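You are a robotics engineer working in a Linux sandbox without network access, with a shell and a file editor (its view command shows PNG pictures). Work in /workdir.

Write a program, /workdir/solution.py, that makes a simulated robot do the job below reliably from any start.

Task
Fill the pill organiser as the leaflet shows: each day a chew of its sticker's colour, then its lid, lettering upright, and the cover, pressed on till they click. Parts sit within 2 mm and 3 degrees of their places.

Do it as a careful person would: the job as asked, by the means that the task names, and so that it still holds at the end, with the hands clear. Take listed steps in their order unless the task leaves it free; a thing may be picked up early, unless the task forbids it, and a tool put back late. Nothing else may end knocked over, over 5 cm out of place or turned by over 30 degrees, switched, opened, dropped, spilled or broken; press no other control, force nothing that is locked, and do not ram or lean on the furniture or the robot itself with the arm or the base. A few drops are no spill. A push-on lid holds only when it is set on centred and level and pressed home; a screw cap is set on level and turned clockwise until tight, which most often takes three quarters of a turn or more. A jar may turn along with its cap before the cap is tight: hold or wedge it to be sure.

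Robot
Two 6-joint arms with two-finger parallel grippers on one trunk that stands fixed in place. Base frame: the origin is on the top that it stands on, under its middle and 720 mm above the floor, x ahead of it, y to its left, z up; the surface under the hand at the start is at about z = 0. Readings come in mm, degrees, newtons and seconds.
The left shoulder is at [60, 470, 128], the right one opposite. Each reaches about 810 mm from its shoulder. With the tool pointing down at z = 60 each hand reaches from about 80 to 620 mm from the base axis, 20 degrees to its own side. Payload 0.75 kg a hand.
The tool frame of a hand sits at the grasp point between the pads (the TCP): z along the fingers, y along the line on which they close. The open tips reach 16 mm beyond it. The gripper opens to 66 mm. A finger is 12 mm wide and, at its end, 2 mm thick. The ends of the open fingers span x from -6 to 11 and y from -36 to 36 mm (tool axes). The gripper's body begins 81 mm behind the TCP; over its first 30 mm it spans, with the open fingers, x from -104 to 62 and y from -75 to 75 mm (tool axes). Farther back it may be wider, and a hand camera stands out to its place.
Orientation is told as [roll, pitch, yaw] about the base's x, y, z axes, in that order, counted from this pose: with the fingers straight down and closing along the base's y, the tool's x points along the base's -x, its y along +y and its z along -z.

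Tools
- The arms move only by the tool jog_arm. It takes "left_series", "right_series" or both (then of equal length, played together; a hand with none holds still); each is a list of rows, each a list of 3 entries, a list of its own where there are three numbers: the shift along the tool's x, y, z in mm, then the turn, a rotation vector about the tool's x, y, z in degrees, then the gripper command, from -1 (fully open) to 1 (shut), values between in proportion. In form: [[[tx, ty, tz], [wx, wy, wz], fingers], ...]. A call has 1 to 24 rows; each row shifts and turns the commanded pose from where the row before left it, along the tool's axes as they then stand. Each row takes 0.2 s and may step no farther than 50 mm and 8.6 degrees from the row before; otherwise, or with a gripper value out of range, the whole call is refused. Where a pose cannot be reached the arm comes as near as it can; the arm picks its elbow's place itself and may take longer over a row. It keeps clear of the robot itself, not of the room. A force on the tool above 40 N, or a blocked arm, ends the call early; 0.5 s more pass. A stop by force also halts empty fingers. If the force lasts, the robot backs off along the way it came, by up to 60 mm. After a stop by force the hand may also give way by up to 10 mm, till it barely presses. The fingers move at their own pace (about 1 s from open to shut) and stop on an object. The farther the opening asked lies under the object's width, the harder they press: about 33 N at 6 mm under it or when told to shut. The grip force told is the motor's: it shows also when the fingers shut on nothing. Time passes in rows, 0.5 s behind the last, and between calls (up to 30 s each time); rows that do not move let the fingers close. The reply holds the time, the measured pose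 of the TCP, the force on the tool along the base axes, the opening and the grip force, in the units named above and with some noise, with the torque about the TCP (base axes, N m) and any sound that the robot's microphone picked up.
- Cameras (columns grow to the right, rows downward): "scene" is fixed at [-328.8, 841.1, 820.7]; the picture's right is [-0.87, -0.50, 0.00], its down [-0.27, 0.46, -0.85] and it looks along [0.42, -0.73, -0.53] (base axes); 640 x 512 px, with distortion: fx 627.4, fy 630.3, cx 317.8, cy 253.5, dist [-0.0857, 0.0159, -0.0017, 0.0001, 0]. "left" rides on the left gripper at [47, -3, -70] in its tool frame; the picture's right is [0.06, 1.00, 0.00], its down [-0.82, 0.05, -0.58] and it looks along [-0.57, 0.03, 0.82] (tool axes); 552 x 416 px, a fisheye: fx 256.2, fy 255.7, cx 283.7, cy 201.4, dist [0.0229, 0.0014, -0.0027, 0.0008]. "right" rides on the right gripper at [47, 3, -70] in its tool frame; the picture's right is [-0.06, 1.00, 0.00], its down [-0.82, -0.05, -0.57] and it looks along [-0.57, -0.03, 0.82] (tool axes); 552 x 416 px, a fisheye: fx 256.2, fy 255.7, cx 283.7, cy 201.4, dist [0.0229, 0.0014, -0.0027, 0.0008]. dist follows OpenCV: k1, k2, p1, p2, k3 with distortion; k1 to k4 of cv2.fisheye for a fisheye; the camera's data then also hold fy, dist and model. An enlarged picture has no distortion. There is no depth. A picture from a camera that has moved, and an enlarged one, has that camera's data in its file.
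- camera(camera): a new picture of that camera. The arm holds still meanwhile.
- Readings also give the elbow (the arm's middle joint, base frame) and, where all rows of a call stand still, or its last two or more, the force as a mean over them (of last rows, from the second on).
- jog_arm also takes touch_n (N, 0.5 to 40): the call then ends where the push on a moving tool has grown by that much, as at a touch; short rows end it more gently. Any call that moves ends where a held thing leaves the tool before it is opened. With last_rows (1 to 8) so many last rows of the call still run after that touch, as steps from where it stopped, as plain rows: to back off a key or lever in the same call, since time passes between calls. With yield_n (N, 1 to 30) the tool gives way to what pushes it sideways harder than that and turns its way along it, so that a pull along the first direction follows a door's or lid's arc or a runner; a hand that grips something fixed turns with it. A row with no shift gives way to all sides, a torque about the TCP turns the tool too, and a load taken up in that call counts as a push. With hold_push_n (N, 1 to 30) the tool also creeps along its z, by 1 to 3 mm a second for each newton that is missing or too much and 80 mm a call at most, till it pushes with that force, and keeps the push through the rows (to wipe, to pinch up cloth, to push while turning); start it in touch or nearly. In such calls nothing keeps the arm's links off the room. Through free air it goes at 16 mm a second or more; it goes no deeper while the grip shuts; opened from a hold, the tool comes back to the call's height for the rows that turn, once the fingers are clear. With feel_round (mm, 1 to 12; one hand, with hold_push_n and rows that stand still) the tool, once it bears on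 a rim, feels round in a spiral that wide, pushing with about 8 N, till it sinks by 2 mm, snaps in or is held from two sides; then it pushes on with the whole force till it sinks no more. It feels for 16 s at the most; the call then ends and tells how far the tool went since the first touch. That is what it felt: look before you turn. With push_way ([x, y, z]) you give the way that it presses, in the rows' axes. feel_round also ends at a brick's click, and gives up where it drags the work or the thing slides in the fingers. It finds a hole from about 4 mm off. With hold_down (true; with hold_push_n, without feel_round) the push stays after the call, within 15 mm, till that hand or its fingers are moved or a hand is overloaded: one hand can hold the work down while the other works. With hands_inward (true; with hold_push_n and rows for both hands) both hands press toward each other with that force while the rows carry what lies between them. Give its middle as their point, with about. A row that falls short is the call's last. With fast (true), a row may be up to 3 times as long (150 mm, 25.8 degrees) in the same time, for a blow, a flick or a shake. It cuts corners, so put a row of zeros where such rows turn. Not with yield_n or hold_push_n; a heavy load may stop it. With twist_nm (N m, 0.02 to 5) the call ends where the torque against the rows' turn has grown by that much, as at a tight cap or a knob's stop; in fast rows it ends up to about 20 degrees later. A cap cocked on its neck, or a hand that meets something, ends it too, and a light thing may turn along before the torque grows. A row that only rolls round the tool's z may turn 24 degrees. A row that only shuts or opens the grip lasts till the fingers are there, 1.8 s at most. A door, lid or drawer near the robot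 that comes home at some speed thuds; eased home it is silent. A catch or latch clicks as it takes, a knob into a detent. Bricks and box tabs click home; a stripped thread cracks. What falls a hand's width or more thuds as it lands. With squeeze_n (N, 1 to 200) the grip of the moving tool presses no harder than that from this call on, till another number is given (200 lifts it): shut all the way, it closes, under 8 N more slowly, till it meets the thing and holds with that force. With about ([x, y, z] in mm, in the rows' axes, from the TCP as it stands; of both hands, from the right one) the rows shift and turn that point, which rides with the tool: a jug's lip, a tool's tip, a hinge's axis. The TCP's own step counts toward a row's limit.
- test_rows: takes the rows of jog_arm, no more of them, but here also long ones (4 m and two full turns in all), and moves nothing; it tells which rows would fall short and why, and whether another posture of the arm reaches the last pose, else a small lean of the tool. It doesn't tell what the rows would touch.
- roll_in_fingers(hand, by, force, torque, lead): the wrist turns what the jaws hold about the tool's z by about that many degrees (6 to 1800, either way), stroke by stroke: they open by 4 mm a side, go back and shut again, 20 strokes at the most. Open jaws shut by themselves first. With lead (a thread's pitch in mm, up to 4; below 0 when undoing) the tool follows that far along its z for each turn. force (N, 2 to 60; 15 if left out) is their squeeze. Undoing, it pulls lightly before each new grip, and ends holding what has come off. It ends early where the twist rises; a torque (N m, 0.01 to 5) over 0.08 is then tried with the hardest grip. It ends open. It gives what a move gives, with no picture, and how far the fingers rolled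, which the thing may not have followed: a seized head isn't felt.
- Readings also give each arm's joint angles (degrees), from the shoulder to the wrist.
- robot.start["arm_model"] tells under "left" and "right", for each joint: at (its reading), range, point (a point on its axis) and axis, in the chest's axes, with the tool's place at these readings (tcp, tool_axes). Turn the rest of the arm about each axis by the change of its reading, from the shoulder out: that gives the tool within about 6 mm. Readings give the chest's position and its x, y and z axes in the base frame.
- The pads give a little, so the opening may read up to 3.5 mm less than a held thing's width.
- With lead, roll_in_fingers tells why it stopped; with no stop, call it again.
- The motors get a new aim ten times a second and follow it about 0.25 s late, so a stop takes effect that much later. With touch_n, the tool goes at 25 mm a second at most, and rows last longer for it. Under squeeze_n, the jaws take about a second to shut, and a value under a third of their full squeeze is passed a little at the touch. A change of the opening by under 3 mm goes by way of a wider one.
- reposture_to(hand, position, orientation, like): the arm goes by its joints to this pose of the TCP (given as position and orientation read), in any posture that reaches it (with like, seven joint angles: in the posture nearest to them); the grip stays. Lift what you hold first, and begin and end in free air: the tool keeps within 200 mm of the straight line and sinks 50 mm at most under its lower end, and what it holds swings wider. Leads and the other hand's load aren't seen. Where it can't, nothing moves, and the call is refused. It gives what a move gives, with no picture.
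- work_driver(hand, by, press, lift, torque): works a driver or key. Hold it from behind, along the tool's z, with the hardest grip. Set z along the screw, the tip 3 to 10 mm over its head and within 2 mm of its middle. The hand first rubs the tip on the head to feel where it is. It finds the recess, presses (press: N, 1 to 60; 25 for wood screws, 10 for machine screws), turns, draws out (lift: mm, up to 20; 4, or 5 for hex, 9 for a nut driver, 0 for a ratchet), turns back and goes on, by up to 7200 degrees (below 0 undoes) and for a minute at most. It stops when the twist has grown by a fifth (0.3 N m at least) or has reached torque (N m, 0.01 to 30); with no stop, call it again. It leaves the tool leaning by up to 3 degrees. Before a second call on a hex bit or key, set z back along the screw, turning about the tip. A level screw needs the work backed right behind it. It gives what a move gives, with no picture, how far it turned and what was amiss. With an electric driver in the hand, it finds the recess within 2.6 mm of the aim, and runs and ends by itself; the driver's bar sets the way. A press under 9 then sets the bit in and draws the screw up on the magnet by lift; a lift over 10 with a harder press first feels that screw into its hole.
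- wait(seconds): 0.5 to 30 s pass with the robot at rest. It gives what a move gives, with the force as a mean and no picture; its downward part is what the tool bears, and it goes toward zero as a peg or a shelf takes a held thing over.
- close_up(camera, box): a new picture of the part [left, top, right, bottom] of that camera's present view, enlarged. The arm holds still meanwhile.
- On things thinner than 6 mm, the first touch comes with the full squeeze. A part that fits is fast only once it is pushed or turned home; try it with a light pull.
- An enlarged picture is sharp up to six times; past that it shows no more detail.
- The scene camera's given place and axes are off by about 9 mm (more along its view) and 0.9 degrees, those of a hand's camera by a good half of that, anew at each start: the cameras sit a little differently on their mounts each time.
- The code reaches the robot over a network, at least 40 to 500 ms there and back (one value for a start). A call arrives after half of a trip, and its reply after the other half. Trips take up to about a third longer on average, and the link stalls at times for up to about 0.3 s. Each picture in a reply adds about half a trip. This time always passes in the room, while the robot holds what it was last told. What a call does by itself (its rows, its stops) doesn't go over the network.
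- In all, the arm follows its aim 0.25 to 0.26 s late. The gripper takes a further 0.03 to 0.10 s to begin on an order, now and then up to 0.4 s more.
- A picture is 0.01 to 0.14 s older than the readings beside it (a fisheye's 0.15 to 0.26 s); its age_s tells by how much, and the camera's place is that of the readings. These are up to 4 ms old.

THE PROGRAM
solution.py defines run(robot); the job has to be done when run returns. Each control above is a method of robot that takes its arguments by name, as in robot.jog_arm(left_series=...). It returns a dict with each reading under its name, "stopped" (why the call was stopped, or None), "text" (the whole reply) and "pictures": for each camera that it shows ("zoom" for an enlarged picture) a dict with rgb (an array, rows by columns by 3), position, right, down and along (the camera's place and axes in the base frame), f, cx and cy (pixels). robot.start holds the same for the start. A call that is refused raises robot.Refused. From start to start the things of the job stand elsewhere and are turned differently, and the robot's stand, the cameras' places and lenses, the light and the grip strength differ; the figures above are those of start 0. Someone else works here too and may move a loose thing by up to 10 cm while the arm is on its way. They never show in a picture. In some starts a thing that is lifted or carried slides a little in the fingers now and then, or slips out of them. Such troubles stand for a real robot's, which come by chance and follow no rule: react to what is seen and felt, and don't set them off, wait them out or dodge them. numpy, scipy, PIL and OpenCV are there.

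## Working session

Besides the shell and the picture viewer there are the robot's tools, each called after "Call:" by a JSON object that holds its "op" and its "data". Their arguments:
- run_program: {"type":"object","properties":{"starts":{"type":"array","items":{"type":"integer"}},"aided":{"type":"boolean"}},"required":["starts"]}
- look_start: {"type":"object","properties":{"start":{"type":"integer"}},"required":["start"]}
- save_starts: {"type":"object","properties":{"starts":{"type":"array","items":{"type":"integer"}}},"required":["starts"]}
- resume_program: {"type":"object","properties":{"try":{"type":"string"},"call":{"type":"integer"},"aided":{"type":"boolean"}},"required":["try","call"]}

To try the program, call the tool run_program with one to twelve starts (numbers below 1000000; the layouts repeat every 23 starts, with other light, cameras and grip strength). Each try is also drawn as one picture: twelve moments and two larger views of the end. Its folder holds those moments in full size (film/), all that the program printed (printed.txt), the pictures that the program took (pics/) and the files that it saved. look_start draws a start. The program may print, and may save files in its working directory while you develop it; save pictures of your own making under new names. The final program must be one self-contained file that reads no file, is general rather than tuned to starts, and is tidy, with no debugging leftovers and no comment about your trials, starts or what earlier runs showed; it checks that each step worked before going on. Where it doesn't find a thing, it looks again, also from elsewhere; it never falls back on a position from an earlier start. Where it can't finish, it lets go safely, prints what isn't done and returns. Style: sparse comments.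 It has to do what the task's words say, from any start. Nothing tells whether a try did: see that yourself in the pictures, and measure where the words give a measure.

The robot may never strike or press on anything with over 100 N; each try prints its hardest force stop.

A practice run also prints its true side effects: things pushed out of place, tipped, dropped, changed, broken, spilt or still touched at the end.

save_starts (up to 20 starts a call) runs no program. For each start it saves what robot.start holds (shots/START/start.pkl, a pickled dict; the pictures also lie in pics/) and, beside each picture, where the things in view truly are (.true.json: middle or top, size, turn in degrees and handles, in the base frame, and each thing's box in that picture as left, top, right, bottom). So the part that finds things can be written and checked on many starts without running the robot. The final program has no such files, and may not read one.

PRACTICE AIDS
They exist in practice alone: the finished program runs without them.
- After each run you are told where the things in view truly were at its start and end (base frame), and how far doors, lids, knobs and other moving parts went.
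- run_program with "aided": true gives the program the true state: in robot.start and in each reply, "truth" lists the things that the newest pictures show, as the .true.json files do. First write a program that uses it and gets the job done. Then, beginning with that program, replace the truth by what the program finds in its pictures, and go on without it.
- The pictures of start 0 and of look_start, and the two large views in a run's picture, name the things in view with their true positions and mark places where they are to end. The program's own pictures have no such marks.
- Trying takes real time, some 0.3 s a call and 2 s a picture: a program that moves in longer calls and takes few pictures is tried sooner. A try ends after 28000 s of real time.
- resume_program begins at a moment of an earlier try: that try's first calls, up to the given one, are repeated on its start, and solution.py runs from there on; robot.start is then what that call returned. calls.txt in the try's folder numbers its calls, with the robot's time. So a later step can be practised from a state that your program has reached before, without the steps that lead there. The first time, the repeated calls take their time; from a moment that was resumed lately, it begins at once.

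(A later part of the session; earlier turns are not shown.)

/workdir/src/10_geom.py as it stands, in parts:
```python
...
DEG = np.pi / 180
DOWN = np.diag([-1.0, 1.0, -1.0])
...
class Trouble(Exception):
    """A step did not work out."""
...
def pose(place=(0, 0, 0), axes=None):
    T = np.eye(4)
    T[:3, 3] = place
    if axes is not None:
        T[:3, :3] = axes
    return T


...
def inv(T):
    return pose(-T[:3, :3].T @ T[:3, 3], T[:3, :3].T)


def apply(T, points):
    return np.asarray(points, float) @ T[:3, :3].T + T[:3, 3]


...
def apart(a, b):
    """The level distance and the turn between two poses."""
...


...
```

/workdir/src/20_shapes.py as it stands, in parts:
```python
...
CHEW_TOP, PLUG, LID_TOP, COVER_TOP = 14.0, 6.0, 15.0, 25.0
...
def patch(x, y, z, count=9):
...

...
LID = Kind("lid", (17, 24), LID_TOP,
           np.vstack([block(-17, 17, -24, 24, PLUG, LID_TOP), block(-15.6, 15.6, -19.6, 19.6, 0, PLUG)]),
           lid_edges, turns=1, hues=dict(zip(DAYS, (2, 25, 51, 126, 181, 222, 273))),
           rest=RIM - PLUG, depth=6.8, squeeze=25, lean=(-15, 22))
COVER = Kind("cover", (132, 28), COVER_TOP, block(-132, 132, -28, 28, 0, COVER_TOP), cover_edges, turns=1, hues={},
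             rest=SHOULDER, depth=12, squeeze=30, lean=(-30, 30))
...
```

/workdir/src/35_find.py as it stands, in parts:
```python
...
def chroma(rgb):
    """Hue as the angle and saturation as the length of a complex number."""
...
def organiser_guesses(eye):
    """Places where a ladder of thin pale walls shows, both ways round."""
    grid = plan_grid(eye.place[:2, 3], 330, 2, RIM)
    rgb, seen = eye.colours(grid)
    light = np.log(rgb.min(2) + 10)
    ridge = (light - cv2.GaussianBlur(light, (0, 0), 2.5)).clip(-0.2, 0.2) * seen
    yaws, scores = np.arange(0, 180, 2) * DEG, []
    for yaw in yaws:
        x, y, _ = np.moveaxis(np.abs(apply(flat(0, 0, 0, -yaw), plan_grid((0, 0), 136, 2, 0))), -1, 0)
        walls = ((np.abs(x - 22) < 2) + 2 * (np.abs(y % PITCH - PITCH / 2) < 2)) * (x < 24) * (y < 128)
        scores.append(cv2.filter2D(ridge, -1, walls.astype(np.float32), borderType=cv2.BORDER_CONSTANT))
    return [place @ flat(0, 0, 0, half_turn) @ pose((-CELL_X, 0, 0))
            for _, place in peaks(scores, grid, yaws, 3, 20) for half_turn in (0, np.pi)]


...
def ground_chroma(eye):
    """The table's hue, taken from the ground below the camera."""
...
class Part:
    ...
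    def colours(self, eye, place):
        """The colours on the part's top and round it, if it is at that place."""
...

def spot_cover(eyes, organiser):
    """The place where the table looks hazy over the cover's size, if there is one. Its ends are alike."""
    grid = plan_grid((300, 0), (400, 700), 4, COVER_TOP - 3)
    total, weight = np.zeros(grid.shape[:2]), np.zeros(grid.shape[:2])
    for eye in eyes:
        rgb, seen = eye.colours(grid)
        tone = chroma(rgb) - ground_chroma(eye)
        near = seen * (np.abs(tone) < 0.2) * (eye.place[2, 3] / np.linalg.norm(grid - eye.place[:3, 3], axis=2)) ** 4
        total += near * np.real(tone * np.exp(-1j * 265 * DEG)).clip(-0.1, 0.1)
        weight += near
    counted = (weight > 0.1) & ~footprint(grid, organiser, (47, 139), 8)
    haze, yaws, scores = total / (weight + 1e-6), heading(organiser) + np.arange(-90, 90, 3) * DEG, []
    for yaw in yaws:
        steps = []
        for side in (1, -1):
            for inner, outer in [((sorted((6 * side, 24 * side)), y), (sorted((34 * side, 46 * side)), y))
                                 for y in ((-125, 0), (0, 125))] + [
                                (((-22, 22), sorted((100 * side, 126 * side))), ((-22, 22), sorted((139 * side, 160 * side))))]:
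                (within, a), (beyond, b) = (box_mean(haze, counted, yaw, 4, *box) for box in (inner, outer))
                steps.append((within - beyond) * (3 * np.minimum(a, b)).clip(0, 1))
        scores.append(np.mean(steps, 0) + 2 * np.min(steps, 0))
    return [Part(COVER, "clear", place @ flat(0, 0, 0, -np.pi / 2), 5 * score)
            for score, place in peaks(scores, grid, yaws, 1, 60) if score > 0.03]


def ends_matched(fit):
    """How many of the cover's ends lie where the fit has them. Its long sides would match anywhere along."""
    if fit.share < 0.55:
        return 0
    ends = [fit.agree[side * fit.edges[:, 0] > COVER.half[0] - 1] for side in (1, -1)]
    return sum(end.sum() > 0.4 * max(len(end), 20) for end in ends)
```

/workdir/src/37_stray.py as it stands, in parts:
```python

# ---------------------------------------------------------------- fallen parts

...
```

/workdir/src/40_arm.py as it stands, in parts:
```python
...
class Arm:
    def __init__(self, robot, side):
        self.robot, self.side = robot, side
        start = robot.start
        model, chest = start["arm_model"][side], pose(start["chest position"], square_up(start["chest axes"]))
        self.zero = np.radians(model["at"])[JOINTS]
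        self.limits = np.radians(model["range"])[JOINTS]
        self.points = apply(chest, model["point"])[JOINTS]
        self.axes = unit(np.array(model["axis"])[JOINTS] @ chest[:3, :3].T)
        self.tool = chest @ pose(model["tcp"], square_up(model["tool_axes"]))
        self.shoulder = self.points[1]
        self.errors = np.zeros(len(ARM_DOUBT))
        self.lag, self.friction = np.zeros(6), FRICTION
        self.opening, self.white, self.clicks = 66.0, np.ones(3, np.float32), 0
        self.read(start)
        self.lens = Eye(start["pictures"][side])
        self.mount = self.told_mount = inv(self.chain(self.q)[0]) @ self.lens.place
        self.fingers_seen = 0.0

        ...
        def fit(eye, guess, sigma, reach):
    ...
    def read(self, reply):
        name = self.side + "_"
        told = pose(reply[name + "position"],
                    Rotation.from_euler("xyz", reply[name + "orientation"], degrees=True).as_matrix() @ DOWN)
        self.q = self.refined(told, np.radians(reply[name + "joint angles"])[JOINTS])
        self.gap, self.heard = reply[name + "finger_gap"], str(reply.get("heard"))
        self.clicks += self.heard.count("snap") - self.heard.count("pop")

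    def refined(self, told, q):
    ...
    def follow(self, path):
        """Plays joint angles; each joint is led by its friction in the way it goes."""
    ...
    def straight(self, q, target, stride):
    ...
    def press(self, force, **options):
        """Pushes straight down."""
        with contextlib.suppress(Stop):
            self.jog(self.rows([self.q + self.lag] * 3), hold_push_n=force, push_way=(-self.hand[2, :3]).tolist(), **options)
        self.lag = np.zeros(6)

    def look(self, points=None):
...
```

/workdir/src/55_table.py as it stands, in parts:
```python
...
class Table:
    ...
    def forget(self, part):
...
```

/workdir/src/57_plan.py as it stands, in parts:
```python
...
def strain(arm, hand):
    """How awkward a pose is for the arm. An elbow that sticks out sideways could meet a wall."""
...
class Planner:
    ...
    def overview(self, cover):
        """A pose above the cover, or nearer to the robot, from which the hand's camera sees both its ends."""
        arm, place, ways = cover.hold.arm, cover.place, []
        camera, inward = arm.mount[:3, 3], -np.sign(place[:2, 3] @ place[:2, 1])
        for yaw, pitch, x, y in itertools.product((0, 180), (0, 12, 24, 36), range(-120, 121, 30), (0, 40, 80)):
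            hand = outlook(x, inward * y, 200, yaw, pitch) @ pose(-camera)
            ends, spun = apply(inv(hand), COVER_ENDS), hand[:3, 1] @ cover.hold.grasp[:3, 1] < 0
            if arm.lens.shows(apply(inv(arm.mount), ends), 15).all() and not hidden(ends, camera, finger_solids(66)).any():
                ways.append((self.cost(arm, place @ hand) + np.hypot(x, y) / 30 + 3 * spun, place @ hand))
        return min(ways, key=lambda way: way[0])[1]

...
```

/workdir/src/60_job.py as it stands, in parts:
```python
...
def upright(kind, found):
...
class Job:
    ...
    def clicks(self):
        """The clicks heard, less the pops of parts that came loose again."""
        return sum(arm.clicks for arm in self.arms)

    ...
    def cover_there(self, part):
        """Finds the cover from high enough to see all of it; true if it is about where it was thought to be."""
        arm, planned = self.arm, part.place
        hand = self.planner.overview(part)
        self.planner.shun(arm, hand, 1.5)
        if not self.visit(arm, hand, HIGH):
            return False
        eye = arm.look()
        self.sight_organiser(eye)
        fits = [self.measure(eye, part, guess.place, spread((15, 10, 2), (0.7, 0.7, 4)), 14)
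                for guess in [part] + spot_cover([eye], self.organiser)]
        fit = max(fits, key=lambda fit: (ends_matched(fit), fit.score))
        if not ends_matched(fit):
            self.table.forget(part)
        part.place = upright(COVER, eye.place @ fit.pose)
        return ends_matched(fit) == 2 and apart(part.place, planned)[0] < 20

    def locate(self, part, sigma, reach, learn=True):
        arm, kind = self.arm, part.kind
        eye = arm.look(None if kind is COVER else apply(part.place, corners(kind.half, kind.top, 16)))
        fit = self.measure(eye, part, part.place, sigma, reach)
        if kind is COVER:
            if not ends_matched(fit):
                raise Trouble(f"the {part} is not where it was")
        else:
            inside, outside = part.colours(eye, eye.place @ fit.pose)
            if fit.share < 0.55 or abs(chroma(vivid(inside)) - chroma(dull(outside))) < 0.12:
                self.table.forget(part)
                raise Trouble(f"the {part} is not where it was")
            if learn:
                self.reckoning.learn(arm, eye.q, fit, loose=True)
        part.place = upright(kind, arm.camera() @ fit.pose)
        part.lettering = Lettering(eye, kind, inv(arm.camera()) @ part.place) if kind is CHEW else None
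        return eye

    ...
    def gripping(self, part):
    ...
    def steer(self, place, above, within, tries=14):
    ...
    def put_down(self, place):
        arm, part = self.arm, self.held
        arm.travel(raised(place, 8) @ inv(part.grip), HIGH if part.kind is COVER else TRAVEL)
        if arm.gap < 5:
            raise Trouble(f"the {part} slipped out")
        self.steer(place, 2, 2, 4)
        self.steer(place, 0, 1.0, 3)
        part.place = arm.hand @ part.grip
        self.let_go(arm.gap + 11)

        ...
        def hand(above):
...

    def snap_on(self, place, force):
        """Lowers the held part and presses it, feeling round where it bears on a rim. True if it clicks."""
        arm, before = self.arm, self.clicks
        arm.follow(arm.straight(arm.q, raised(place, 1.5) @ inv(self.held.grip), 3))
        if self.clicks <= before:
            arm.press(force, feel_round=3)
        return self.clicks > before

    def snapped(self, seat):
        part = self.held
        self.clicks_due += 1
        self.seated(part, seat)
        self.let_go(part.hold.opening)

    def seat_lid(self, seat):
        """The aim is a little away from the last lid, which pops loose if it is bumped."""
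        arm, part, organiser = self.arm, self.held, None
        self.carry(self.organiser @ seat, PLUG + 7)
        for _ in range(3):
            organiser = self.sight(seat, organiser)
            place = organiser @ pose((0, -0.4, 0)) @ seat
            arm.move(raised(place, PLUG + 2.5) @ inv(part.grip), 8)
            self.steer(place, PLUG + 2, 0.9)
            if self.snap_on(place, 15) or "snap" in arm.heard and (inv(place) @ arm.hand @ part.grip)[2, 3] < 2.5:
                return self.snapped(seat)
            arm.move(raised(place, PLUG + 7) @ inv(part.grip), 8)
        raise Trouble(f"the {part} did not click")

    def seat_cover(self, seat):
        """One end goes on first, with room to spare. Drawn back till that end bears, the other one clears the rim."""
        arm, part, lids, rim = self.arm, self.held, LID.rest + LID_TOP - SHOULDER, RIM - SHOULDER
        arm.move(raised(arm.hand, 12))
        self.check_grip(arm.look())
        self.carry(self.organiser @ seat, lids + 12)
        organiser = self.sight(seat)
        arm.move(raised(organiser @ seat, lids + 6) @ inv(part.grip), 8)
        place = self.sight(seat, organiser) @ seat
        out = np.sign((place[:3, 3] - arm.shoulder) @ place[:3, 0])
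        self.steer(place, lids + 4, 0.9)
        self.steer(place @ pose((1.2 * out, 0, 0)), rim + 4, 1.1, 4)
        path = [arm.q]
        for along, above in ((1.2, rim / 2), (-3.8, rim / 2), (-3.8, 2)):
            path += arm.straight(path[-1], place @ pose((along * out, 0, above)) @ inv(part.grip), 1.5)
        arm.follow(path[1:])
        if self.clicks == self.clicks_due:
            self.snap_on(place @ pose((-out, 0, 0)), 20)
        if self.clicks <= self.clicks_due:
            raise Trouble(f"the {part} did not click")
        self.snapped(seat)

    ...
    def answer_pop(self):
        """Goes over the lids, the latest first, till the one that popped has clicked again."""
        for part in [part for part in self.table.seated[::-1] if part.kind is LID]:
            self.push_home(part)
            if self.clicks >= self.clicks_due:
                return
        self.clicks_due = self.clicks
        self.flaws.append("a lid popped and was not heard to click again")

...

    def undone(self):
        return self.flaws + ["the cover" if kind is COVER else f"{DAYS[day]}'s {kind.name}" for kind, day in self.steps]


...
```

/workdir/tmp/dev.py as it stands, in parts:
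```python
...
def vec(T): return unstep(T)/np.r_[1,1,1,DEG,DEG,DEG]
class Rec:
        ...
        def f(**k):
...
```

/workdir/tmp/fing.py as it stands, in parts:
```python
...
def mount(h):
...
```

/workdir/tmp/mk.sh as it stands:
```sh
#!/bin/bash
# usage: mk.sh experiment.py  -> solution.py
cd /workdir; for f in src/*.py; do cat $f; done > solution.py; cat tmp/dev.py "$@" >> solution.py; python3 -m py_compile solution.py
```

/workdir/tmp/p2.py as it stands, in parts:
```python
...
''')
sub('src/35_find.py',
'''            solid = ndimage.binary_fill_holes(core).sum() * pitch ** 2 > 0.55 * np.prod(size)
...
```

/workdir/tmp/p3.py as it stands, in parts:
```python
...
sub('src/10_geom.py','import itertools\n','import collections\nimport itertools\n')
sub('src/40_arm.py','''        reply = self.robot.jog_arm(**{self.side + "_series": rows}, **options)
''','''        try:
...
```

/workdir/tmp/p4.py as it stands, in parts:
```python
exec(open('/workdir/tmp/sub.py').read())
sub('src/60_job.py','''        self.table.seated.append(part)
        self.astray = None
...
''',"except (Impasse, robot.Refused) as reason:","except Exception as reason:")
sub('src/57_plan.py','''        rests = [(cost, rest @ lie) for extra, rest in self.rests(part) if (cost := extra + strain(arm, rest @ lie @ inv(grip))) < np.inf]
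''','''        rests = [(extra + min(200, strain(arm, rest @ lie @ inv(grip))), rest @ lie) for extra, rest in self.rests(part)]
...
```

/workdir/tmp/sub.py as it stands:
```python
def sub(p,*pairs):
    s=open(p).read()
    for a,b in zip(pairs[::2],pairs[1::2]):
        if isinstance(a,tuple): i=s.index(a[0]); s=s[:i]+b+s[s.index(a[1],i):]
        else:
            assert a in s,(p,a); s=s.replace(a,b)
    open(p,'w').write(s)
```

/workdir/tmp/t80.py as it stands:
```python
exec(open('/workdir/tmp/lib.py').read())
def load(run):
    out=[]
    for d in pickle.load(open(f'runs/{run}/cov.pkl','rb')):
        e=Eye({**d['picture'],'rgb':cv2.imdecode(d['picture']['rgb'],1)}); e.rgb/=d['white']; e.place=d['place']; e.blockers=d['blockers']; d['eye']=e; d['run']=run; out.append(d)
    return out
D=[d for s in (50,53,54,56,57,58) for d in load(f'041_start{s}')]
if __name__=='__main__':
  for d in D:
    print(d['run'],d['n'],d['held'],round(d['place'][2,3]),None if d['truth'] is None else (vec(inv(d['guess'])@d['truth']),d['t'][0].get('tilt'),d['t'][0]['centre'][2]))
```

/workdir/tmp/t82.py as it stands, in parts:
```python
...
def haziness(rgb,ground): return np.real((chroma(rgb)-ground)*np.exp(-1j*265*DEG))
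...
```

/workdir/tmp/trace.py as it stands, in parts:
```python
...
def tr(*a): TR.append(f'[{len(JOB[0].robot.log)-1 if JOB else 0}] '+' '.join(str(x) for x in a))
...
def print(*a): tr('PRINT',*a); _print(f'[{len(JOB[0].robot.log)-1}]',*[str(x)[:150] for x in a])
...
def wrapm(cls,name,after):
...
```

```bash
cd /workdir; cat > tmp/e1.py <<'EOF'
exec(open('tmp/sub.py').read())
sub('src/35_find.py',
'''def spot_cover(eyes, organiser):''','''def haziness(eye, points):
    """How far the colour at each point leans from the table's toward the cover's, and whether it is near either."""
    rgb, seen = eye.colours(points)
    tone = chroma(rgb) - ground_chroma(eye)
    return np.real(tone * np.exp(-1j * 265 * DEG)).clip(-0.1, 0.1), seen & (np.abs(tone) < 0.2)


def spot_cover(eyes, organiser):''',
('''        rgb, seen = eye.colours(grid)
        tone = chroma(rgb) - ground_chroma(eye)
        near = seen *''','''        weight += near'''),
'''        level, counted = haziness(eye, grid)
        near = counted * (eye.place[2, 3] / np.linalg.norm(grid - eye.place[:3, 3], axis=2)) ** 4
        total += near * level
''',
('def ends_matched(fit):','# ---------------------------------------------------------------- fallen') if False else
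'''def ends_matched(fit):
    """How many of the cover's ends lie where the fit has them. Its long sides would match anywhere along."""
    if fit.share < 0.55:
        return 0
    ends = [fit.agree[side * fit.edges[:, 0] > COVER.half[0] - 1] for side in (1, -1)]
    return sum(end.sum() > 0.4 * max(len(end), 20) for end in ends)

''','''def cover_ends(eye, place):
    """For each of the cover's ends in view, whether the haze ends there. Its long sides would match anywhere along."""
    verdicts = []
    for side in (1, -1):
        strips = [patch(side * np.array(x), (-20, 20), COVER_TOP) for x in ((114, 127), (138, 151))]
        level, counted = haziness(eye, apply(place, strips))
        if counted.sum(1).min() > 15:
            verdicts.append(np.median(level[0, counted[0]]) - np.median(level[1, counted[1]]) > 0.035)
    return verdicts
''')
sub('src/57_plan.py','np.hypot(x, y) / 30 + 3 * spun','np.hypot(x, y) / 15 + 3 * spun')
sub('src/40_arm.py',
'self.opening, self.white, self.clicks = 66.0, np.ones(3, np.float32), 0','self.opening, self.white, self.snaps, self.pops = 66.0, np.ones(3, np.float32), 0, 0',
'''        self.gap, self.heard = reply[name + "finger_gap"], str(reply.get("heard"))
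        self.clicks += self.heard.count("snap") - self.heard.count("pop")
''','''        self.gap, heard = reply[name + "finger_gap"], str(reply.get("heard"))
        self.snaps, self.pops = self.snaps + heard.count("snap"), self.pops + heard.count("pop")
''')
sub('src/60_job.py',
'sum(arm.clicks for arm in self.arms)','sum(arm.snaps - arm.pops for arm in self.arms)',
('''        fit = max(fits, key=lambda fit: (ends_matched(fit), fit.score))''','''    def locate('''),
'''        fit = max(fits, key=lambda fit: (sum(cover_ends(eye, eye.place @ fit.pose)), fit.score))
        part.place = upright(COVER, eye.place @ fit.pose)
        if fit.share < 0.55 or not any(cover_ends(eye, part.place)):
            self.table.forget(part)
            return False
        return apart(part.place, planned)[0] < 15

''',
'''            if not ends_matched(fit):
                raise''','''            if fit.share < 0.55 or not max(cover_ends(eye, eye.place @ fit.pose), default=True):
                raise''',
'''        self.steer(place, 2, 2, 4)
        self.steer(place, 0, 1.0, 3)
''','''        with contextlib.suppress(Stop):
            self.steer(place, 2, 2, 4)
            self.steer(place, 0, 1.0, 3)
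''',
('''    def snap_on(self, place, force):''','''    def snapped('''),
'''    def snap_on(self, place, way, stride, force):
        """Lowers the held part by way of these offsets and presses it, feeling round on a rim. True if it clicks."""
        arm, grip, clicks, snaps, path = self.arm, self.held.grip, self.clicks, self.arm.snaps, [self.arm.q]
        for offset in way:
            path += arm.straight(path[-1], place @ pose(offset) @ inv(grip), stride)
        with contextlib.suppress(Stop):
            arm.follow(path[1:])
        if self.clicks == clicks:
            arm.press(force, feel_round=3)
        # A click that comes with a pop may be another lid's, so then the height decides.
        return self.clicks > clicks or (arm.snaps > snaps and (inv(place) @ arm.hand @ grip)[2, 3] < 2.5)

''',
'''            if self.snap_on(place, 15) or "snap" in arm.heard and (inv(place) @ arm.hand @ part.grip)[2, 3] < 2.5:
''','''            if self.snap_on(place, [(0, 0, 1.5)], 3, 15):
''',
('''        path = [arm.q]
        for along''','''            raise Trouble(f"the {part} did not click")
        self.snapped(seat)'''),
'''        way = [(along * out, 0, above) for along, above in ((1.2, rim / 2), (-3.8, rim / 2), (-3.8, 2), (-1, 1.5))]
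        if not self.snap_on(place, way, 1.5, 20):
''',
'''    def undone(self):
        return self.flaws + ["the cover"''','''    def undone(self):
        loose = ["a lid that popped was not heard to click again"] * (self.clicks < self.clicks_due)
        return self.flaws + loose + ["the cover"''',
'''self.flaws.append("a lid popped and was not heard to click again")''','''self.flaws.append("a lid that popped was not heard to click again")''')
EOF
python3 tmp/e1.py; tail -c 900 src/35_find.py; grep -n "clicks" src/*.py
```

```text
d, b) = (box_mean(haze, counted, yaw, 4, *box) for box in (inner, outer))
                steps.append((within - beyond) * (3 * np.minimum(a, b)).clip(0, 1))
        scores.append(np.mean(steps, 0) + 2 * np.min(steps, 0))
    return [Part(COVER, "clear", place @ flat(0, 0, 0, -np.pi / 2), 5 * score)
            for score, place in peaks(scores, grid, yaws, 1, 60) if score > 0.03]


def cover_ends(eye, place):
    """For each of the cover's ends in view, whether the haze ends there. Its long sides would match anywhere along."""
    verdicts = []
    for side in (1, -1):
        strips = [patch(side * np.array(x), (-20, 20), COVER_TOP) for x in ((114, 127), (138, 151))]
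        level, counted = haziness(eye, apply(place, strips))
        if counted.sum(1).min() > 15:
            verdicts.append(np.median(level[0, counted[0]]) - np.median(level[1, counted[1]]) > 0.035)
    return verdicts

src/60_job.py:42:        self.flaws, self.clicks_due = [], 0
src/60_job.py:49:    def clicks(self):
src/60_job.py:50:        """The clicks heard, less the pops of parts that came loose again."""
src/60_job.py:410:        """Lowers the held part by way of these offsets and presses it, feeling round on a rim. True if it clicks."""
src/60_job.py:411:        arm, grip, clicks, snaps, path = self.arm, self.held.grip, self.clicks, self.arm.snaps, [self.arm.q]
src/60_job.py:416:        if self.clicks == clicks:
src/60_job.py:419:        return self.clicks > clicks or (arm.snaps > snaps and (inv(place) @ arm.hand @ grip)[2, 3] < 2.5)
src/60_job.py:423:        self.clicks_due += 1
src/60_job.py:474:            self.astray, self.clicks_due = part, self.clicks_due - 1
src/60_job.py:480:            if self.clicks >= self.clicks_due:
src/60_job.py:482:        self.clicks_due = self.clicks
src/60_job.py:633:                elif self.clicks < self.clicks_due:
src/60_job.py:650:        loose = ["a lid that popped was not heard to click again"] * (self.clicks < self.clicks_due)
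```

```bash
cd /workdir; cat > tmp/e1.py <<'EOF'
exec(open('tmp/sub.py').read())
sub('src/60_job.py',
'''        loose = ["a lid that popped was not heard to click again"] * (self.clicks < self.clicks_due)
        return self.flaws + loose + ["the cover"''','''        return self.flaws + ["the cover"''',
'''        if self.clicks == clicks:
''','''        if self.clicks == clicks and self.gripping(self.held):
''',
'''            raise Trouble(f"the {part} did not click")
        self.snapped(seat)
''','''            raise Trouble(f"the {part} did not click")
        self.snapped(seat)
        if self.clicks < self.clicks_due:
            self.flaws.append("a lid popped under the cover")
''')
EOF
python3 tmp/e1.py; cat > tmp/t82.py <<'EOF'
__name__='x'
exec(open('/workdir/tmp/t80.py').read())
for d in D:
    if d['t'] and not d['held']:
        T=d['truth']; f=lambda T:''.join('ny'[int(v)] for v in cover_ends(d['eye'],T)).ljust(2,'-')
        if d['t'][0]['centre'][2]<14: print(d['run'][-2:],d['n'],round(d['place'][2,3]),*[f(T@pose((k,0,0))) for k in (-100,-40,-20,-12,-6,0,6,12,20,40,100)],'|',*[f(T@pose((0,k,0))) for k in (-60,-30,30,60)])
        else: print(d['run'][-2:],d['n'],'gone',f(d['guess']),end='; ')
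EOF
python3 tmp/t82.py
```

```text
50 93 201 n- nn nn yy yy yy yy nn nn nn n- | nn yn nn nn
50 96 159 nn n- n- y- y- y- y- y- n- n- n- | n- n- n- n-
50 98 120 nn n- n- y- y- y- y- y- n- n- n- | n- n- n- n-
50 106 198 n- n- nn yy yy yy yy nn nn n- n- | nn nn nn nn
50 109 163 n- n- n- y- y- y- y- n- n- -- nn | n- n- n- n-
50 111 120 n- n- n- y- y- y- y- n- n- -- nn | n- n- n- n-
50 167 gone nn; 50 170 gone y-; 50 172 gone y-; 50 180 gone yn; 50 183 gone n-; 50 185 gone n-; 50 193 gone yn; 50 196 gone y-; 50 198 gone n-; 50 214 gone yn; 50 217 gone y-; 50 219 gone n-; 50 227 gone nn; 50 230 gone n-; 50 232 gone n-; 50 240 gone y-; 50 243 gone y-; 53 100 199 nn n- n- n- y- y- y- y- n- n- n- | n- y- n- n-
53 103 155 n- n- nn yy yy yy yy yn nn nn nn | nn ny nn nn
53 110 200 nn n- n- n- y- y- y- y- n- n- n- | n- y- n- n-
53 115 197 n- n- nn nn yy yy yy yy nn n- n- | nn ny yn nn
53 118 154 n- n- n- y- y- y- y- n- n- n- nn | n- n- n- n-
53 120 115 n- n- n- y- y- y- y- y- n- n- nn | n- n- n- n-
54 103 190 n- n- nn yn yy yy yy ny nn n- n- | nn ny nn nn
54 106 169 nn n- n- n- y- y- y- y- n- n- n- | n- y- y- n-
54 108 128 n- -- n- n- y- y- y- y- n- n- n- | n- y- n- n-
54 115 194 n- n- nn yn yy yy yy ny nn n- n- | nn ny ny nn
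54 119 140 n- n- n- y- y- y- y- n- n- y- nn | n- n- n- n-
54 121 100 n- n- n- y- y- y- y- n- n- y- nn | n- n- n- n-
54 210 gone ny; 54 214 gone yn; 54 217 gone n-; 54 219 gone y-; 54 248 gone yy; 54 291 gone yn; 54 295 gone ny; 54 299 gone ny; 54 303 gone ny; 56 97 199 n- n- nn yn yy yy yy yy nn n- n- | nn nn nn nn
56 101 152 nn n- n- y- y- y- y- y- n- n- n- | n- n- n- n-
56 103 116 nn n- n- y- y- y- y- y- n- n- n- | n- n- n- n-
56 190 gone ny; 56 194 gone ny; 56 197 gone n-; 56 199 gone y-; 57 100 197 n- n- nn yy yy yy yy yy nn n- n- | nn yn nn nn
57 104 164 nn n- n- y- y- y- y- y- n- n- n- | n- n- n- n-
57 106 123 nn n- n- y- y- y- y- y- n- n- n- | n- n- n- n-
58 99 203 n- n- nn yn yy yy yy yy nn nn n- | nn nn nn nn
58 102 154 n- n- n- y- y- y- y- n- n- n- nn | n- n- n- n-
58 104 116 n- n- n- y- y- y- y- n- n- n- nn | n- n- n- n-
58 177 gone yn; 58 181 gone yn; 58 185 gone ny; 58 188 gone y-; 58 190 gone y-; 58 218 gone ny; 58 221 gone y-; 58 223 gone y-; 58 257 gone yn; 58 262 gone nn; 58 267 gone y-; 58 270 gone n-; 
```

```bash
cd /workdir; cat > tmp/cov.py <<'EOF'
MAXREC=6
def SETUP(job):
    job.steps=[(LID,0),(LID,6),(COVER,3)]
EOF
cat >> tmp/trace.py <<'EOF'
wrapm(Planner,'overview',lambda s,r,p:tr('OVERVIEW',vec(inv(p.place)@r@pose(p.hold.arm.mount[:3,3],DOWN)),round(strain(p.hold.arm,r),1)))
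wrapm(Job,'cover_there',lambda s,r,part:tr('COVER THERE',r,vec(part.place)))
wrapm(Job,'snap_on',lambda s,r,place,*a:tr('  SNAP',r,s.held,vec(inv(place)@s.arm.hand@s.held.grip)))
wrapm(Job,'push_home',lambda s,r,part:tr('PUSHED',part,s.clicks,s.clicks_due))
_ce=cover_ends
def cover_ends(eye,place):
    r=_ce(eye,place); tr('  ends',[int(v) for v in r]); return r
EOF
tmp/mk.sh tmp/trace.py tmp/cov.py; echo ok
```

```text
ok
```

Call:
{"op": "run_program", "data": {"starts": [53,50,54], "aided": true}}

```text
start 53: the program ran to its end; ended at 229 s after 125 calls; force stops 0; side effects: none; picture: runs/042_start53/film.png
truly, at the start (base frame, mm): calcium chew middle [380.0, 68.0, 7.0], turned 1.0 degrees; iron chew middle [180.0, -50.0, 7.0], turned -69.0 degrees; calcium chew middle [259.0, 42.0, 7.0], turned 169.0 degrees; zinc chew middle [218.0, -41.0, 7.0], turned -96.0 degrees; iron chew middle [460.0, 56.0, 7.0], turned 36.0 degrees; calcium chew middle [196.0, -242.0, 7.0], turned 178.0 degrees; zinc chew middle [303.0, 27.0, 7.0], turned 180.0 degrees; monday lid middle [215.0, -408.0, 8.0], turned -22.0 degrees; tuesday lid middle [196.0, -140.0, 8.0], turned -168.0 degrees; wednesday lid middle [330.0, -399.0, 8.0], turned -47.0 degrees; thursday lid middle [260.0, -510.0, 8.0], turned -113.0 degrees; friday lid middle [480.0, -511.0, 8.0], turned 43.0 degrees; saturday lid middle [130.0, -175.0, 8.0], turned -161.0 degrees; sunday lid middle [338.0, -521.0, 8.0], turned 56.0 degrees; organiser cover middle [416.0, -206.0, 13.0], turned -93.0 degrees; price ticket middle [230.0, 204.0, 29.0], turned -90.0 degrees
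truly, at the end (base frame, mm): calcium chew middle [380.0, 68.0, 7.0], turned 1.0 degrees; iron chew middle [180.0, -50.0, 7.0], turned -69.0 degrees; calcium chew middle [259.0, 42.0, 7.0], turned 169.0 degrees; zinc chew middle [218.0, -41.0, 7.0], turned -96.0 degrees; iron chew middle [460.0, 56.0, 7.0], turned 36.0 degrees; calcium chew middle [196.0, -242.0, 7.0], turned 178.0 degrees; zinc chew middle [303.0, 27.0, 7.0], turned 180.0 degrees; monday lid middle [331.0, -81.0, 37.0], turned -90.0 degrees; tuesday lid middle [196.0, -140.0, 8.0], turned -168.0 degrees; wednesday lid middle [385.0, -413.0, 8.0], turned -45.0 degrees; thursday lid middle [260.0, -510.0, 8.0], turned -113.0 degrees; friday lid middle [480.0, -511.0, 8.0], turned 43.0 degrees; saturday lid middle [130.0, -175.0, 8.0], turned -161.0 degrees; sunday lid middle [331.0, -297.0, 37.0], turned -90.0 degrees; organiser cover middle [331.0, -189.0, 35.0], turned -90.0 degrees; price ticket middle [230.0, 380.0, 29.0], turned -90.0 degrees
[125] The organiser is filled and closed.
 left 0 calls 126 clock 228.8 real 287 MB 311

start 50: the program ran to its end; ended at 274 s after 172 calls; force stops 0; side effects: none; picture: runs/042_start50/film.png
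truly, at the start (base frame, mm): calcium chew middle [514.0, -114.0, 7.0], turned 87.0 degrees; iron chew middle [329.0, 243.0, 7.0], turned 84.0 degrees; calcium chew middle [133.0, 218.0, 7.0], turned 46.0 degrees; zinc chew middle [98.0, 8.0, 7.0], turned 39.0 degrees; iron chew middle [516.0, 91.0, 7.0], turned 157.0 degrees; calcium chew middle [362.0, 113.0, 7.0], turned -111.0 degrees; zinc chew middle [373.0, 232.0, 7.0], turned 35.0 degrees; monday lid middle [313.0, -416.0, 8.0], turned 71.0 degrees; tuesday lid middle [57.0, -342.0, 8.0], turned -156.0 degrees; wednesday lid middle [464.0, -286.0, 8.0], turned 86.0 degrees; thursday lid middle [427.0, -473.0, 8.0], turned 118.0 degrees; friday lid middle [210.0, -48.0, 8.0], turned -156.0 degrees; saturday lid middle [345.0, -299.0, 8.0], turned -173.0 degrees; sunday lid middle [191.0, -310.0, 8.0], turned -132.0 degrees; organiser cover middle [435.0, -68.0, 13.0], turned -84.0 degrees; pill organiser middle [318.0, -90.0, 20.0], turned -90.0 degrees
truly, at the end (base frame, mm): calcium chew middle [514.0, -114.0, 7.0], turned 87.0 degrees; iron chew middle [329.0, 243.0, 7.0], turned 84.0 degrees; calcium chew middle [133.0, 218.0, 7.0], turned 46.0 degrees; zinc chew middle [98.0, 8.0, 7.0], turned 39.0 degrees; iron chew middle [516.0, 91.0, 7.0], turned 157.0 degrees; calcium chew middle [362.0, 113.0, 7.0], turned -111.0 degrees; zinc chew middle [373.0, 232.0, 7.0], turned 35.0 degrees; monday lid middle [329.0, 18.0, 37.0], turned -90.0 degrees; tuesday lid middle [57.0, -342.0, 8.0], turned -156.0 degrees; wednesday lid middle [464.0, -286.0, 8.0], turned 86.0 degrees; thursday lid middle [427.0, -473.0, 8.0], turned 118.0 degrees; friday lid middle [210.0, -48.0, 8.0], turned -156.0 degrees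; saturday lid middle [345.0, -299.0, 8.0], turned -173.0 degrees; sunday lid middle [329.0, -198.0, 37.0], turned -90.0 degrees; organiser cover middle [329.0, -90.0, 35.0], turned -90.0 degrees; price ticket middle [230.0, 392.0, 29.0], turned -90.0 degrees
[172] The organiser is filled and closed.
 left 0 calls 173 clock 274.0 real 356 MB 398

start 54: the program ran to its end; ended at 242 s after 135 calls; force stops 0; side effects: none; picture: runs/042_start54/film.png
truly, at the start (base frame, mm): calcium chew middle [230.0, -111.0, 7.0], turned -171.0 degrees; iron chew middle [312.0, 162.0, 7.0], turned 37.0 degrees; calcium chew middle [388.0, 117.0, 7.0], turned 177.0 degrees; zinc chew middle [367.0, 230.0, 7.0], turned 111.0 degrees; iron chew middle [278.0, 325.0, 7.0], turned -101.0 degrees; calcium chew middle [314.0, 276.0, 7.0], turned 58.0 degrees; zinc chew middle [505.0, 290.0, 7.0], turned -150.0 degrees; monday lid middle [126.0, -293.0, 8.0], turned -13.0 degrees; tuesday lid middle [476.0, -279.0, 8.0], turned 75.0 degrees; wednesday lid middle [369.0, -417.0, 8.0], turned -24.0 degrees; thursday lid middle [497.0, -208.0, 8.0], turned 139.0 degrees; friday lid middle [142.0, -160.0, 8.0], turned 8.0 degrees; saturday lid middle [258.0, -304.0, 8.0], turned 30.0 degrees; sunday lid middle [224.0, -162.0, 8.0], turned 4.0 degrees; organiser cover middle [469.0, 1.0, 13.0], turned -79.0 degrees; pill organiser middle [318.0, -40.0, 20.0], turned -90.0 degrees
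truly, at the end (base frame, mm): calcium chew middle [230.0, -111.0, 7.0], turned -171.0 degrees; iron chew middle [312.0, 162.0, 7.0], turned 37.0 degrees; calcium chew middle [388.0, 117.0, 7.0], turned 177.0 degrees; zinc chew middle [367.0, 230.0, 7.0], turned 111.0 degrees; iron chew middle [278.0, 325.0, 7.0], turned -101.0 degrees; calcium chew middle [314.0, 276.0, 7.0], turned 58.0 degrees; zinc chew middle [505.0, 290.0, 7.0], turned -150.0 degrees; monday lid middle [331.0, 67.0, 37.0], turned -90.0 degrees; tuesday lid middle [476.0, -279.0, 8.0], turned 75.0 degrees; wednesday lid middle [369.0, -417.0, 8.0], turned -24.0 degrees; thursday lid middle [497.0, -208.0, 8.0], turned 139.0 degrees; friday lid middle [142.0, -160.0, 8.0], turned 8.0 degrees; saturday lid middle [258.0, -304.0, 8.0], turned 30.0 degrees; sunday lid middle [331.0, -149.0, 37.0], turned -90.0 degrees; organiser cover middle [331.0, -41.0, 35.0], turned -90.0 degrees; price ticket middle [230.0, 442.0, 29.0], turned -90.0 degrees
[135] The organiser is filled and closed.
 left 0 calls 136 clock 241.8 real 313 MB 335
```

```bash
cd /workdir; for s in 53 50 54; do echo == $s; grep -h "PLAN\|COVER\|ends\|SNAP\|EVENT\|PUSHED\|DONE\|PRINT\|OVERV\|MOVED" runs/042_start$s/trace.txt | cut -c1-150; done
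```

```text
== 53
[43] PLAN Monday lid right (np.False_, 15) [ 212.9 -407.9  -21.8] -> [328.9 -82.9  29.  -90.2]
[64]   EVENT snap stopped in row 3 (right hand): it sank and bears again, or is held from two sides; the commanded pose is now the measured one
[64]   SNAP True Monday lid [-1.2  1.3  0.2  0.4  0.5  0.3]
[64] DONE lid 0
[68] PLAN Sunday lid right (np.False_, 0) [ 334.7 -522.1   55.4] -> [ 328.  -298.9   29.   -90.2]
[90]   EVENT snap stopped in row 3 (right hand): it sank and bears again, or is held from two sides; the commanded pose is now the measured one
[90]   SNAP True Sunday lid [-0.2 -0.1  0.4  0.1  0.   0.1]
[90] DONE lid 6
[94] PLAN clear cover right (np.False_, 0) [ 412.  -200.   -93.2] -> [ 328.7 -190.8   23.   -90.2]
[95] OVERVIEW [  0.  -0. 200.  -0.  36.   0.] 0.0
[98]   ends [1, 1]
[98]   ends [1, 1]
[98]   ends [1, 1]
[98] COVER THERE True [ 414.8 -209.5   -0.5   -0.    -0.   -93.1]
[101]   ends [1]
[103]   ends [1]
[120]   EVENT snap stopped in row 3 (right hand): it sank and bears again, or is held from two sides; the commanded pose is now the measured one
[120]   SNAP True clear cover [ 2.2  0.2 -2.1  0.1 -1.   0.1]
[120] DONE cover 3
[125] PRINT The organiser is filled and closed.
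== 50
[43] PLAN Monday lid right (np.False_, -8) [ 322.2 -415.    71.6] -> [335.9  18.9  29.  -89.7]
[67]   EVENT snap stopped in row 3 (right hand): it sank and bears again, or is held from two sides; the commanded pose is now the measured one
[67]   SNAP True Monday lid [-1.9  1.   0.4  0.2  0.5  0.3]
[67] DONE lid 0
[71] PLAN Sunday lid right (np.False_, 15) [ 198.5 -309.9 -132.3] -> [ 337.1 -197.2   29.   -89.7]
[74]   MOVED Sunday lid False [ 198.5 -309.9 -132.3]
[114] PLAN Sunday lid right (np.False_, 15) [ 277.5 -334.6 -132.5] -> [ 337.1 -197.2   29.   -89.7]
[132]   EVENT snap stopped in row 3 (right hand): it sank and bears again, or is held from two sides; the commanded pose is now the measured one
[132]   SNAP True Sunday lid [ 0.1 -0.4  0.9  0.1 -0.2  0. ]
[132] DONE lid 6
[136] PLAN clear cover right (np.False_, 0) [436.  -68.  -83.7] -> [336.5 -89.2  23.  -89.7]
[137] OVERVIEW [ -0.  -0. 200.   0.  36.  -0.] 0.0
[141]   ends [1, 1]
[141]   ends [1, 1]
[141]   ends [1, 1]
[141] COVER THERE True [440.5 -67.1  -1.1   0.    0.  -83.7]
[145]   ends [1]
[147]   ends [1]
[167]   EVENT snap stopped in row 3 (right hand): it sank and bears again, or is held from two sides; the commanded pose is now the measured one
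[167]   SNAP True clear cover [-0.  -1.4 -2.3  0.8  0.2 -0.3]
[167] DONE cover 3
[172] PRINT The organiser is filled and closed.
== 54
[48] PLAN Monday lid right (np.False_, 15) [ 122.2 -293.6  -13.2] -> [329.3  66.2  29.  -90.4]
[71]   EVENT snap stopped in row 3 (right hand): it sank and bears again, or is held from two sides; the commanded pose is now the measured one
[71]   SNAP True Monday lid [-1.8  0.2  0.9 -0.2  1.  -0.2]
[71] DONE lid 0
[75] PLAN Sunday lid right (np.False_, 0) [ 221.4 -163.8    2.9] -> [ 328.  -149.6   29.   -90.4]
[95]   EVENT snap stopped in row 3 (right hand): it sank and bears again, or is held from two sides; the commanded pose is now the measured one
[95]   SNAP True Sunday lid [-0.1  0.3  0.4  0.3  0.2 -0. ]
[95] DONE lid 6
[99] PLAN clear cover left (np.False_, 22) [464.   -8.  -78.4] -> [328.8 -41.5  23.  -90.4]
[101] OVERVIEW [ -0.    0.  200.  -55.6   0.  171.2] 0.0
[104]   ends [1, 1]
[104]   ends [1, 1]
[104]   ends [1, 1]
[104] COVER THERE True [468.   -1.9  -2.1   0.    0.  -80.1]
[107]   ends [1]
[109]   ends [1]
[130]   EVENT snap stopped in row 3 (left hand): it sank and bears again, or is held from two sides; the commanded pose is now the measured one
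[130]   SNAP True clear cover [ 1.2  0.2 -2.3 -0.4 -0.6 -0.6]
[130] DONE cover 3
[135] PRINT The organiser is filled and closed.
```

```bash
cd /workdir; cat src/*.py > tmp/final.py; python3 - <<'EOF'
import ast,re,collections
s=open('/workdir/tmp/final.py').read()
t=ast.parse(s)
names=collections.Counter(re.findall(r'[A-Za-z_][A-Za-z_0-9]*',s))
print('once:',[n.name for n in ast.walk(t) if isinstance(n,(ast.FunctionDef,ast.ClassDef)) and names[n.name]<2])
print('stored once:',sorted({n.id for n in ast.walk(t) if isinstance(n,ast.Name) and isinstance(n.ctx,ast.Store) and names[n.id]<2}))
st={n.attr for n in ast.walk(t) if isinstance(n,ast.Attribute) and isinstance(n.ctx,ast.Store)}; ld={n.attr for n in ast.walk(t) if isinstance(n,ast.Attribute) and isinstance(n.ctx,ast.Load)}
print('attrs',st-ld)
for f in ast.walk(t):
    if isinstance(f,ast.FunctionDef):
        S={n.id for n in ast.walk(f) if isinstance(n,ast.Name) and isinstance(n.ctx,ast.Store)}|{a.arg for a in f.args.args}
        L={n.id for n in ast.walk(f) if isinstance(n,ast.Name) and isinstance(n.ctx,ast.Load)}
        if S-L-{'_','self'}: print(f.name,S-L)
L=s.split('\n')
print(len(L),[ (i+1,len(l)) for i,l in enumerate(L) if len(l)>130])
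print('docstrings',sum(1 for f in ast.walk(t) if isinstance(f,(ast.FunctionDef,ast.ClassDef)) and ast.get_docstring(f)),'defs',sum(isinstance(f,(ast.FunctionDef,ast.ClassDef)) for f in ast.walk(t)))
for i,l in enumerate(L):
    if '#' in l: print(i+1,l)
EOF
python3 -m pyflakes tmp/final.py 2>&1 | head; grep -n -B3 -A1 "^# ---" tmp/final.py | head -80
```

```text
once: ['__str__']
stored once: []
attrs set()
2122 [(570, 132), (593, 131), (800, 133), (1396, 132)]
docstrings 106 defs 232
32 # ---------------------------------------------------------------- poses
101 # ---------------------------------------------------------------- shapes
102 # An edge point is a row of: place (3), tangent (3), outward normal (3), sign of the outward step
103 # in brightness, weight, channel. A solid is six planes (outward normal, distance).
215 # The same with its cells hollow.
306 # ---------------------------------------------------------------- pictures
427             # The tint tells which edge it is, but the step in plain colour tells better where it lies.
455         # Light and blur differ between pictures, so any mix of these counts as the same print.
489 # ---------------------------------------------------------------- finding things
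727 # ---------------------------------------------------------------- fallen parts
844 # ---------------------------------------------------------------- arms
849 # What is learnt of an arm: joint offsets, sag of four joints, errors of the camera's mount and of the foot.
1136 # ---------------------------------------------------------------- self-calibration
1201 # ---------------------------------------------------------------- the table
1269 # ---------------------------------------------------------------- planning
1272 # Tilt, sideways lean and play between the fingers, for taking a fallen part.
1460 # ---------------------------------------------------------------- the job
1462 # Where a hand looks from: x, y, z, yaw, pitch.
1468 # Heights of the fingertips.
1498         # The part in the fingers, and the one that has been touched and is not yet known to be well placed.
1521     # ------------------------------------------------------------ looking round
1603             # From one end alone, a shift along its length cannot be told from a slope.
1616     # ------------------------------------------------------------ picking up
1690         # The fingers centre the part and square it up.
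1709     # ------------------------------------------------------------ putting down
1792     # ------------------------------------------------------------ chews
1866     # ------------------------------------------------------------ lids and cover
1877         # A click that comes with a pop may be another lid's, so then the height decides.
1954     # ------------------------------------------------------------ fallen parts
2021     # ------------------------------------------------------------ the steps
python3.13: No module named pyflakes
29-    """The job cannot be taken further."""
30-
31-
32:# ---------------------------------------------------------------- poses
33-
--
98-    return np.r_[np.broadcast_to(shift, 3), np.broadcast_to(angle, 3) * DEG]
99-
100-
101:# ---------------------------------------------------------------- shapes
102-# An edge point is a row of: place (3), tangent (3), outward normal (3), sign of the outward step
--
303-COVER_ENDS = np.vstack([patch((x, x), (-20, 20), COVER_TOP, 2) for x in (-140, 140)])
304-
305-
306:# ---------------------------------------------------------------- pictures
307-
--
486-        return guess @ about @ step(v) @ inv(about), 1 - miss @ miss
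487-
488-
489:# ---------------------------------------------------------------- finding things
490-
--
724-    return verdicts
725-
726-
727:# ---------------------------------------------------------------- fallen parts
728-
--
841-    return max((place, over), key=lambda place: printed(kind, place, eyes) + 0.005 * place[:3, 2] @ part.place[:3, 2])
842-
843-
844:# ---------------------------------------------------------------- arms
845-
--
1133-        return eye
1134-
1135-
1136:# ---------------------------------------------------------------- self-calibration
1137-
--
1198-        return np.sqrt(np.diag(slope @ self.cov @ slope.T) + spread(1.0, 0.3) ** 2)
1199-
1200-
1201:# ---------------------------------------------------------------- the table
1202-
--
1266-        return spots[np.argsort(cost)[:6]]
1267-
1268-
1269:# ---------------------------------------------------------------- planning
1270-
--
1457-        return min(offers, key=lambda offer: offer[0])[1:]
1458-
1459-
1460:# ---------------------------------------------------------------- the job
1461-
```

```bash
cd /workdir; cp -r src old/src043; echo 'MAXREC=12; MAXT=8' > tmp/full.py; tmp/mk.sh tmp/trace.py tmp/full.py
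```

```text
(no output)
```

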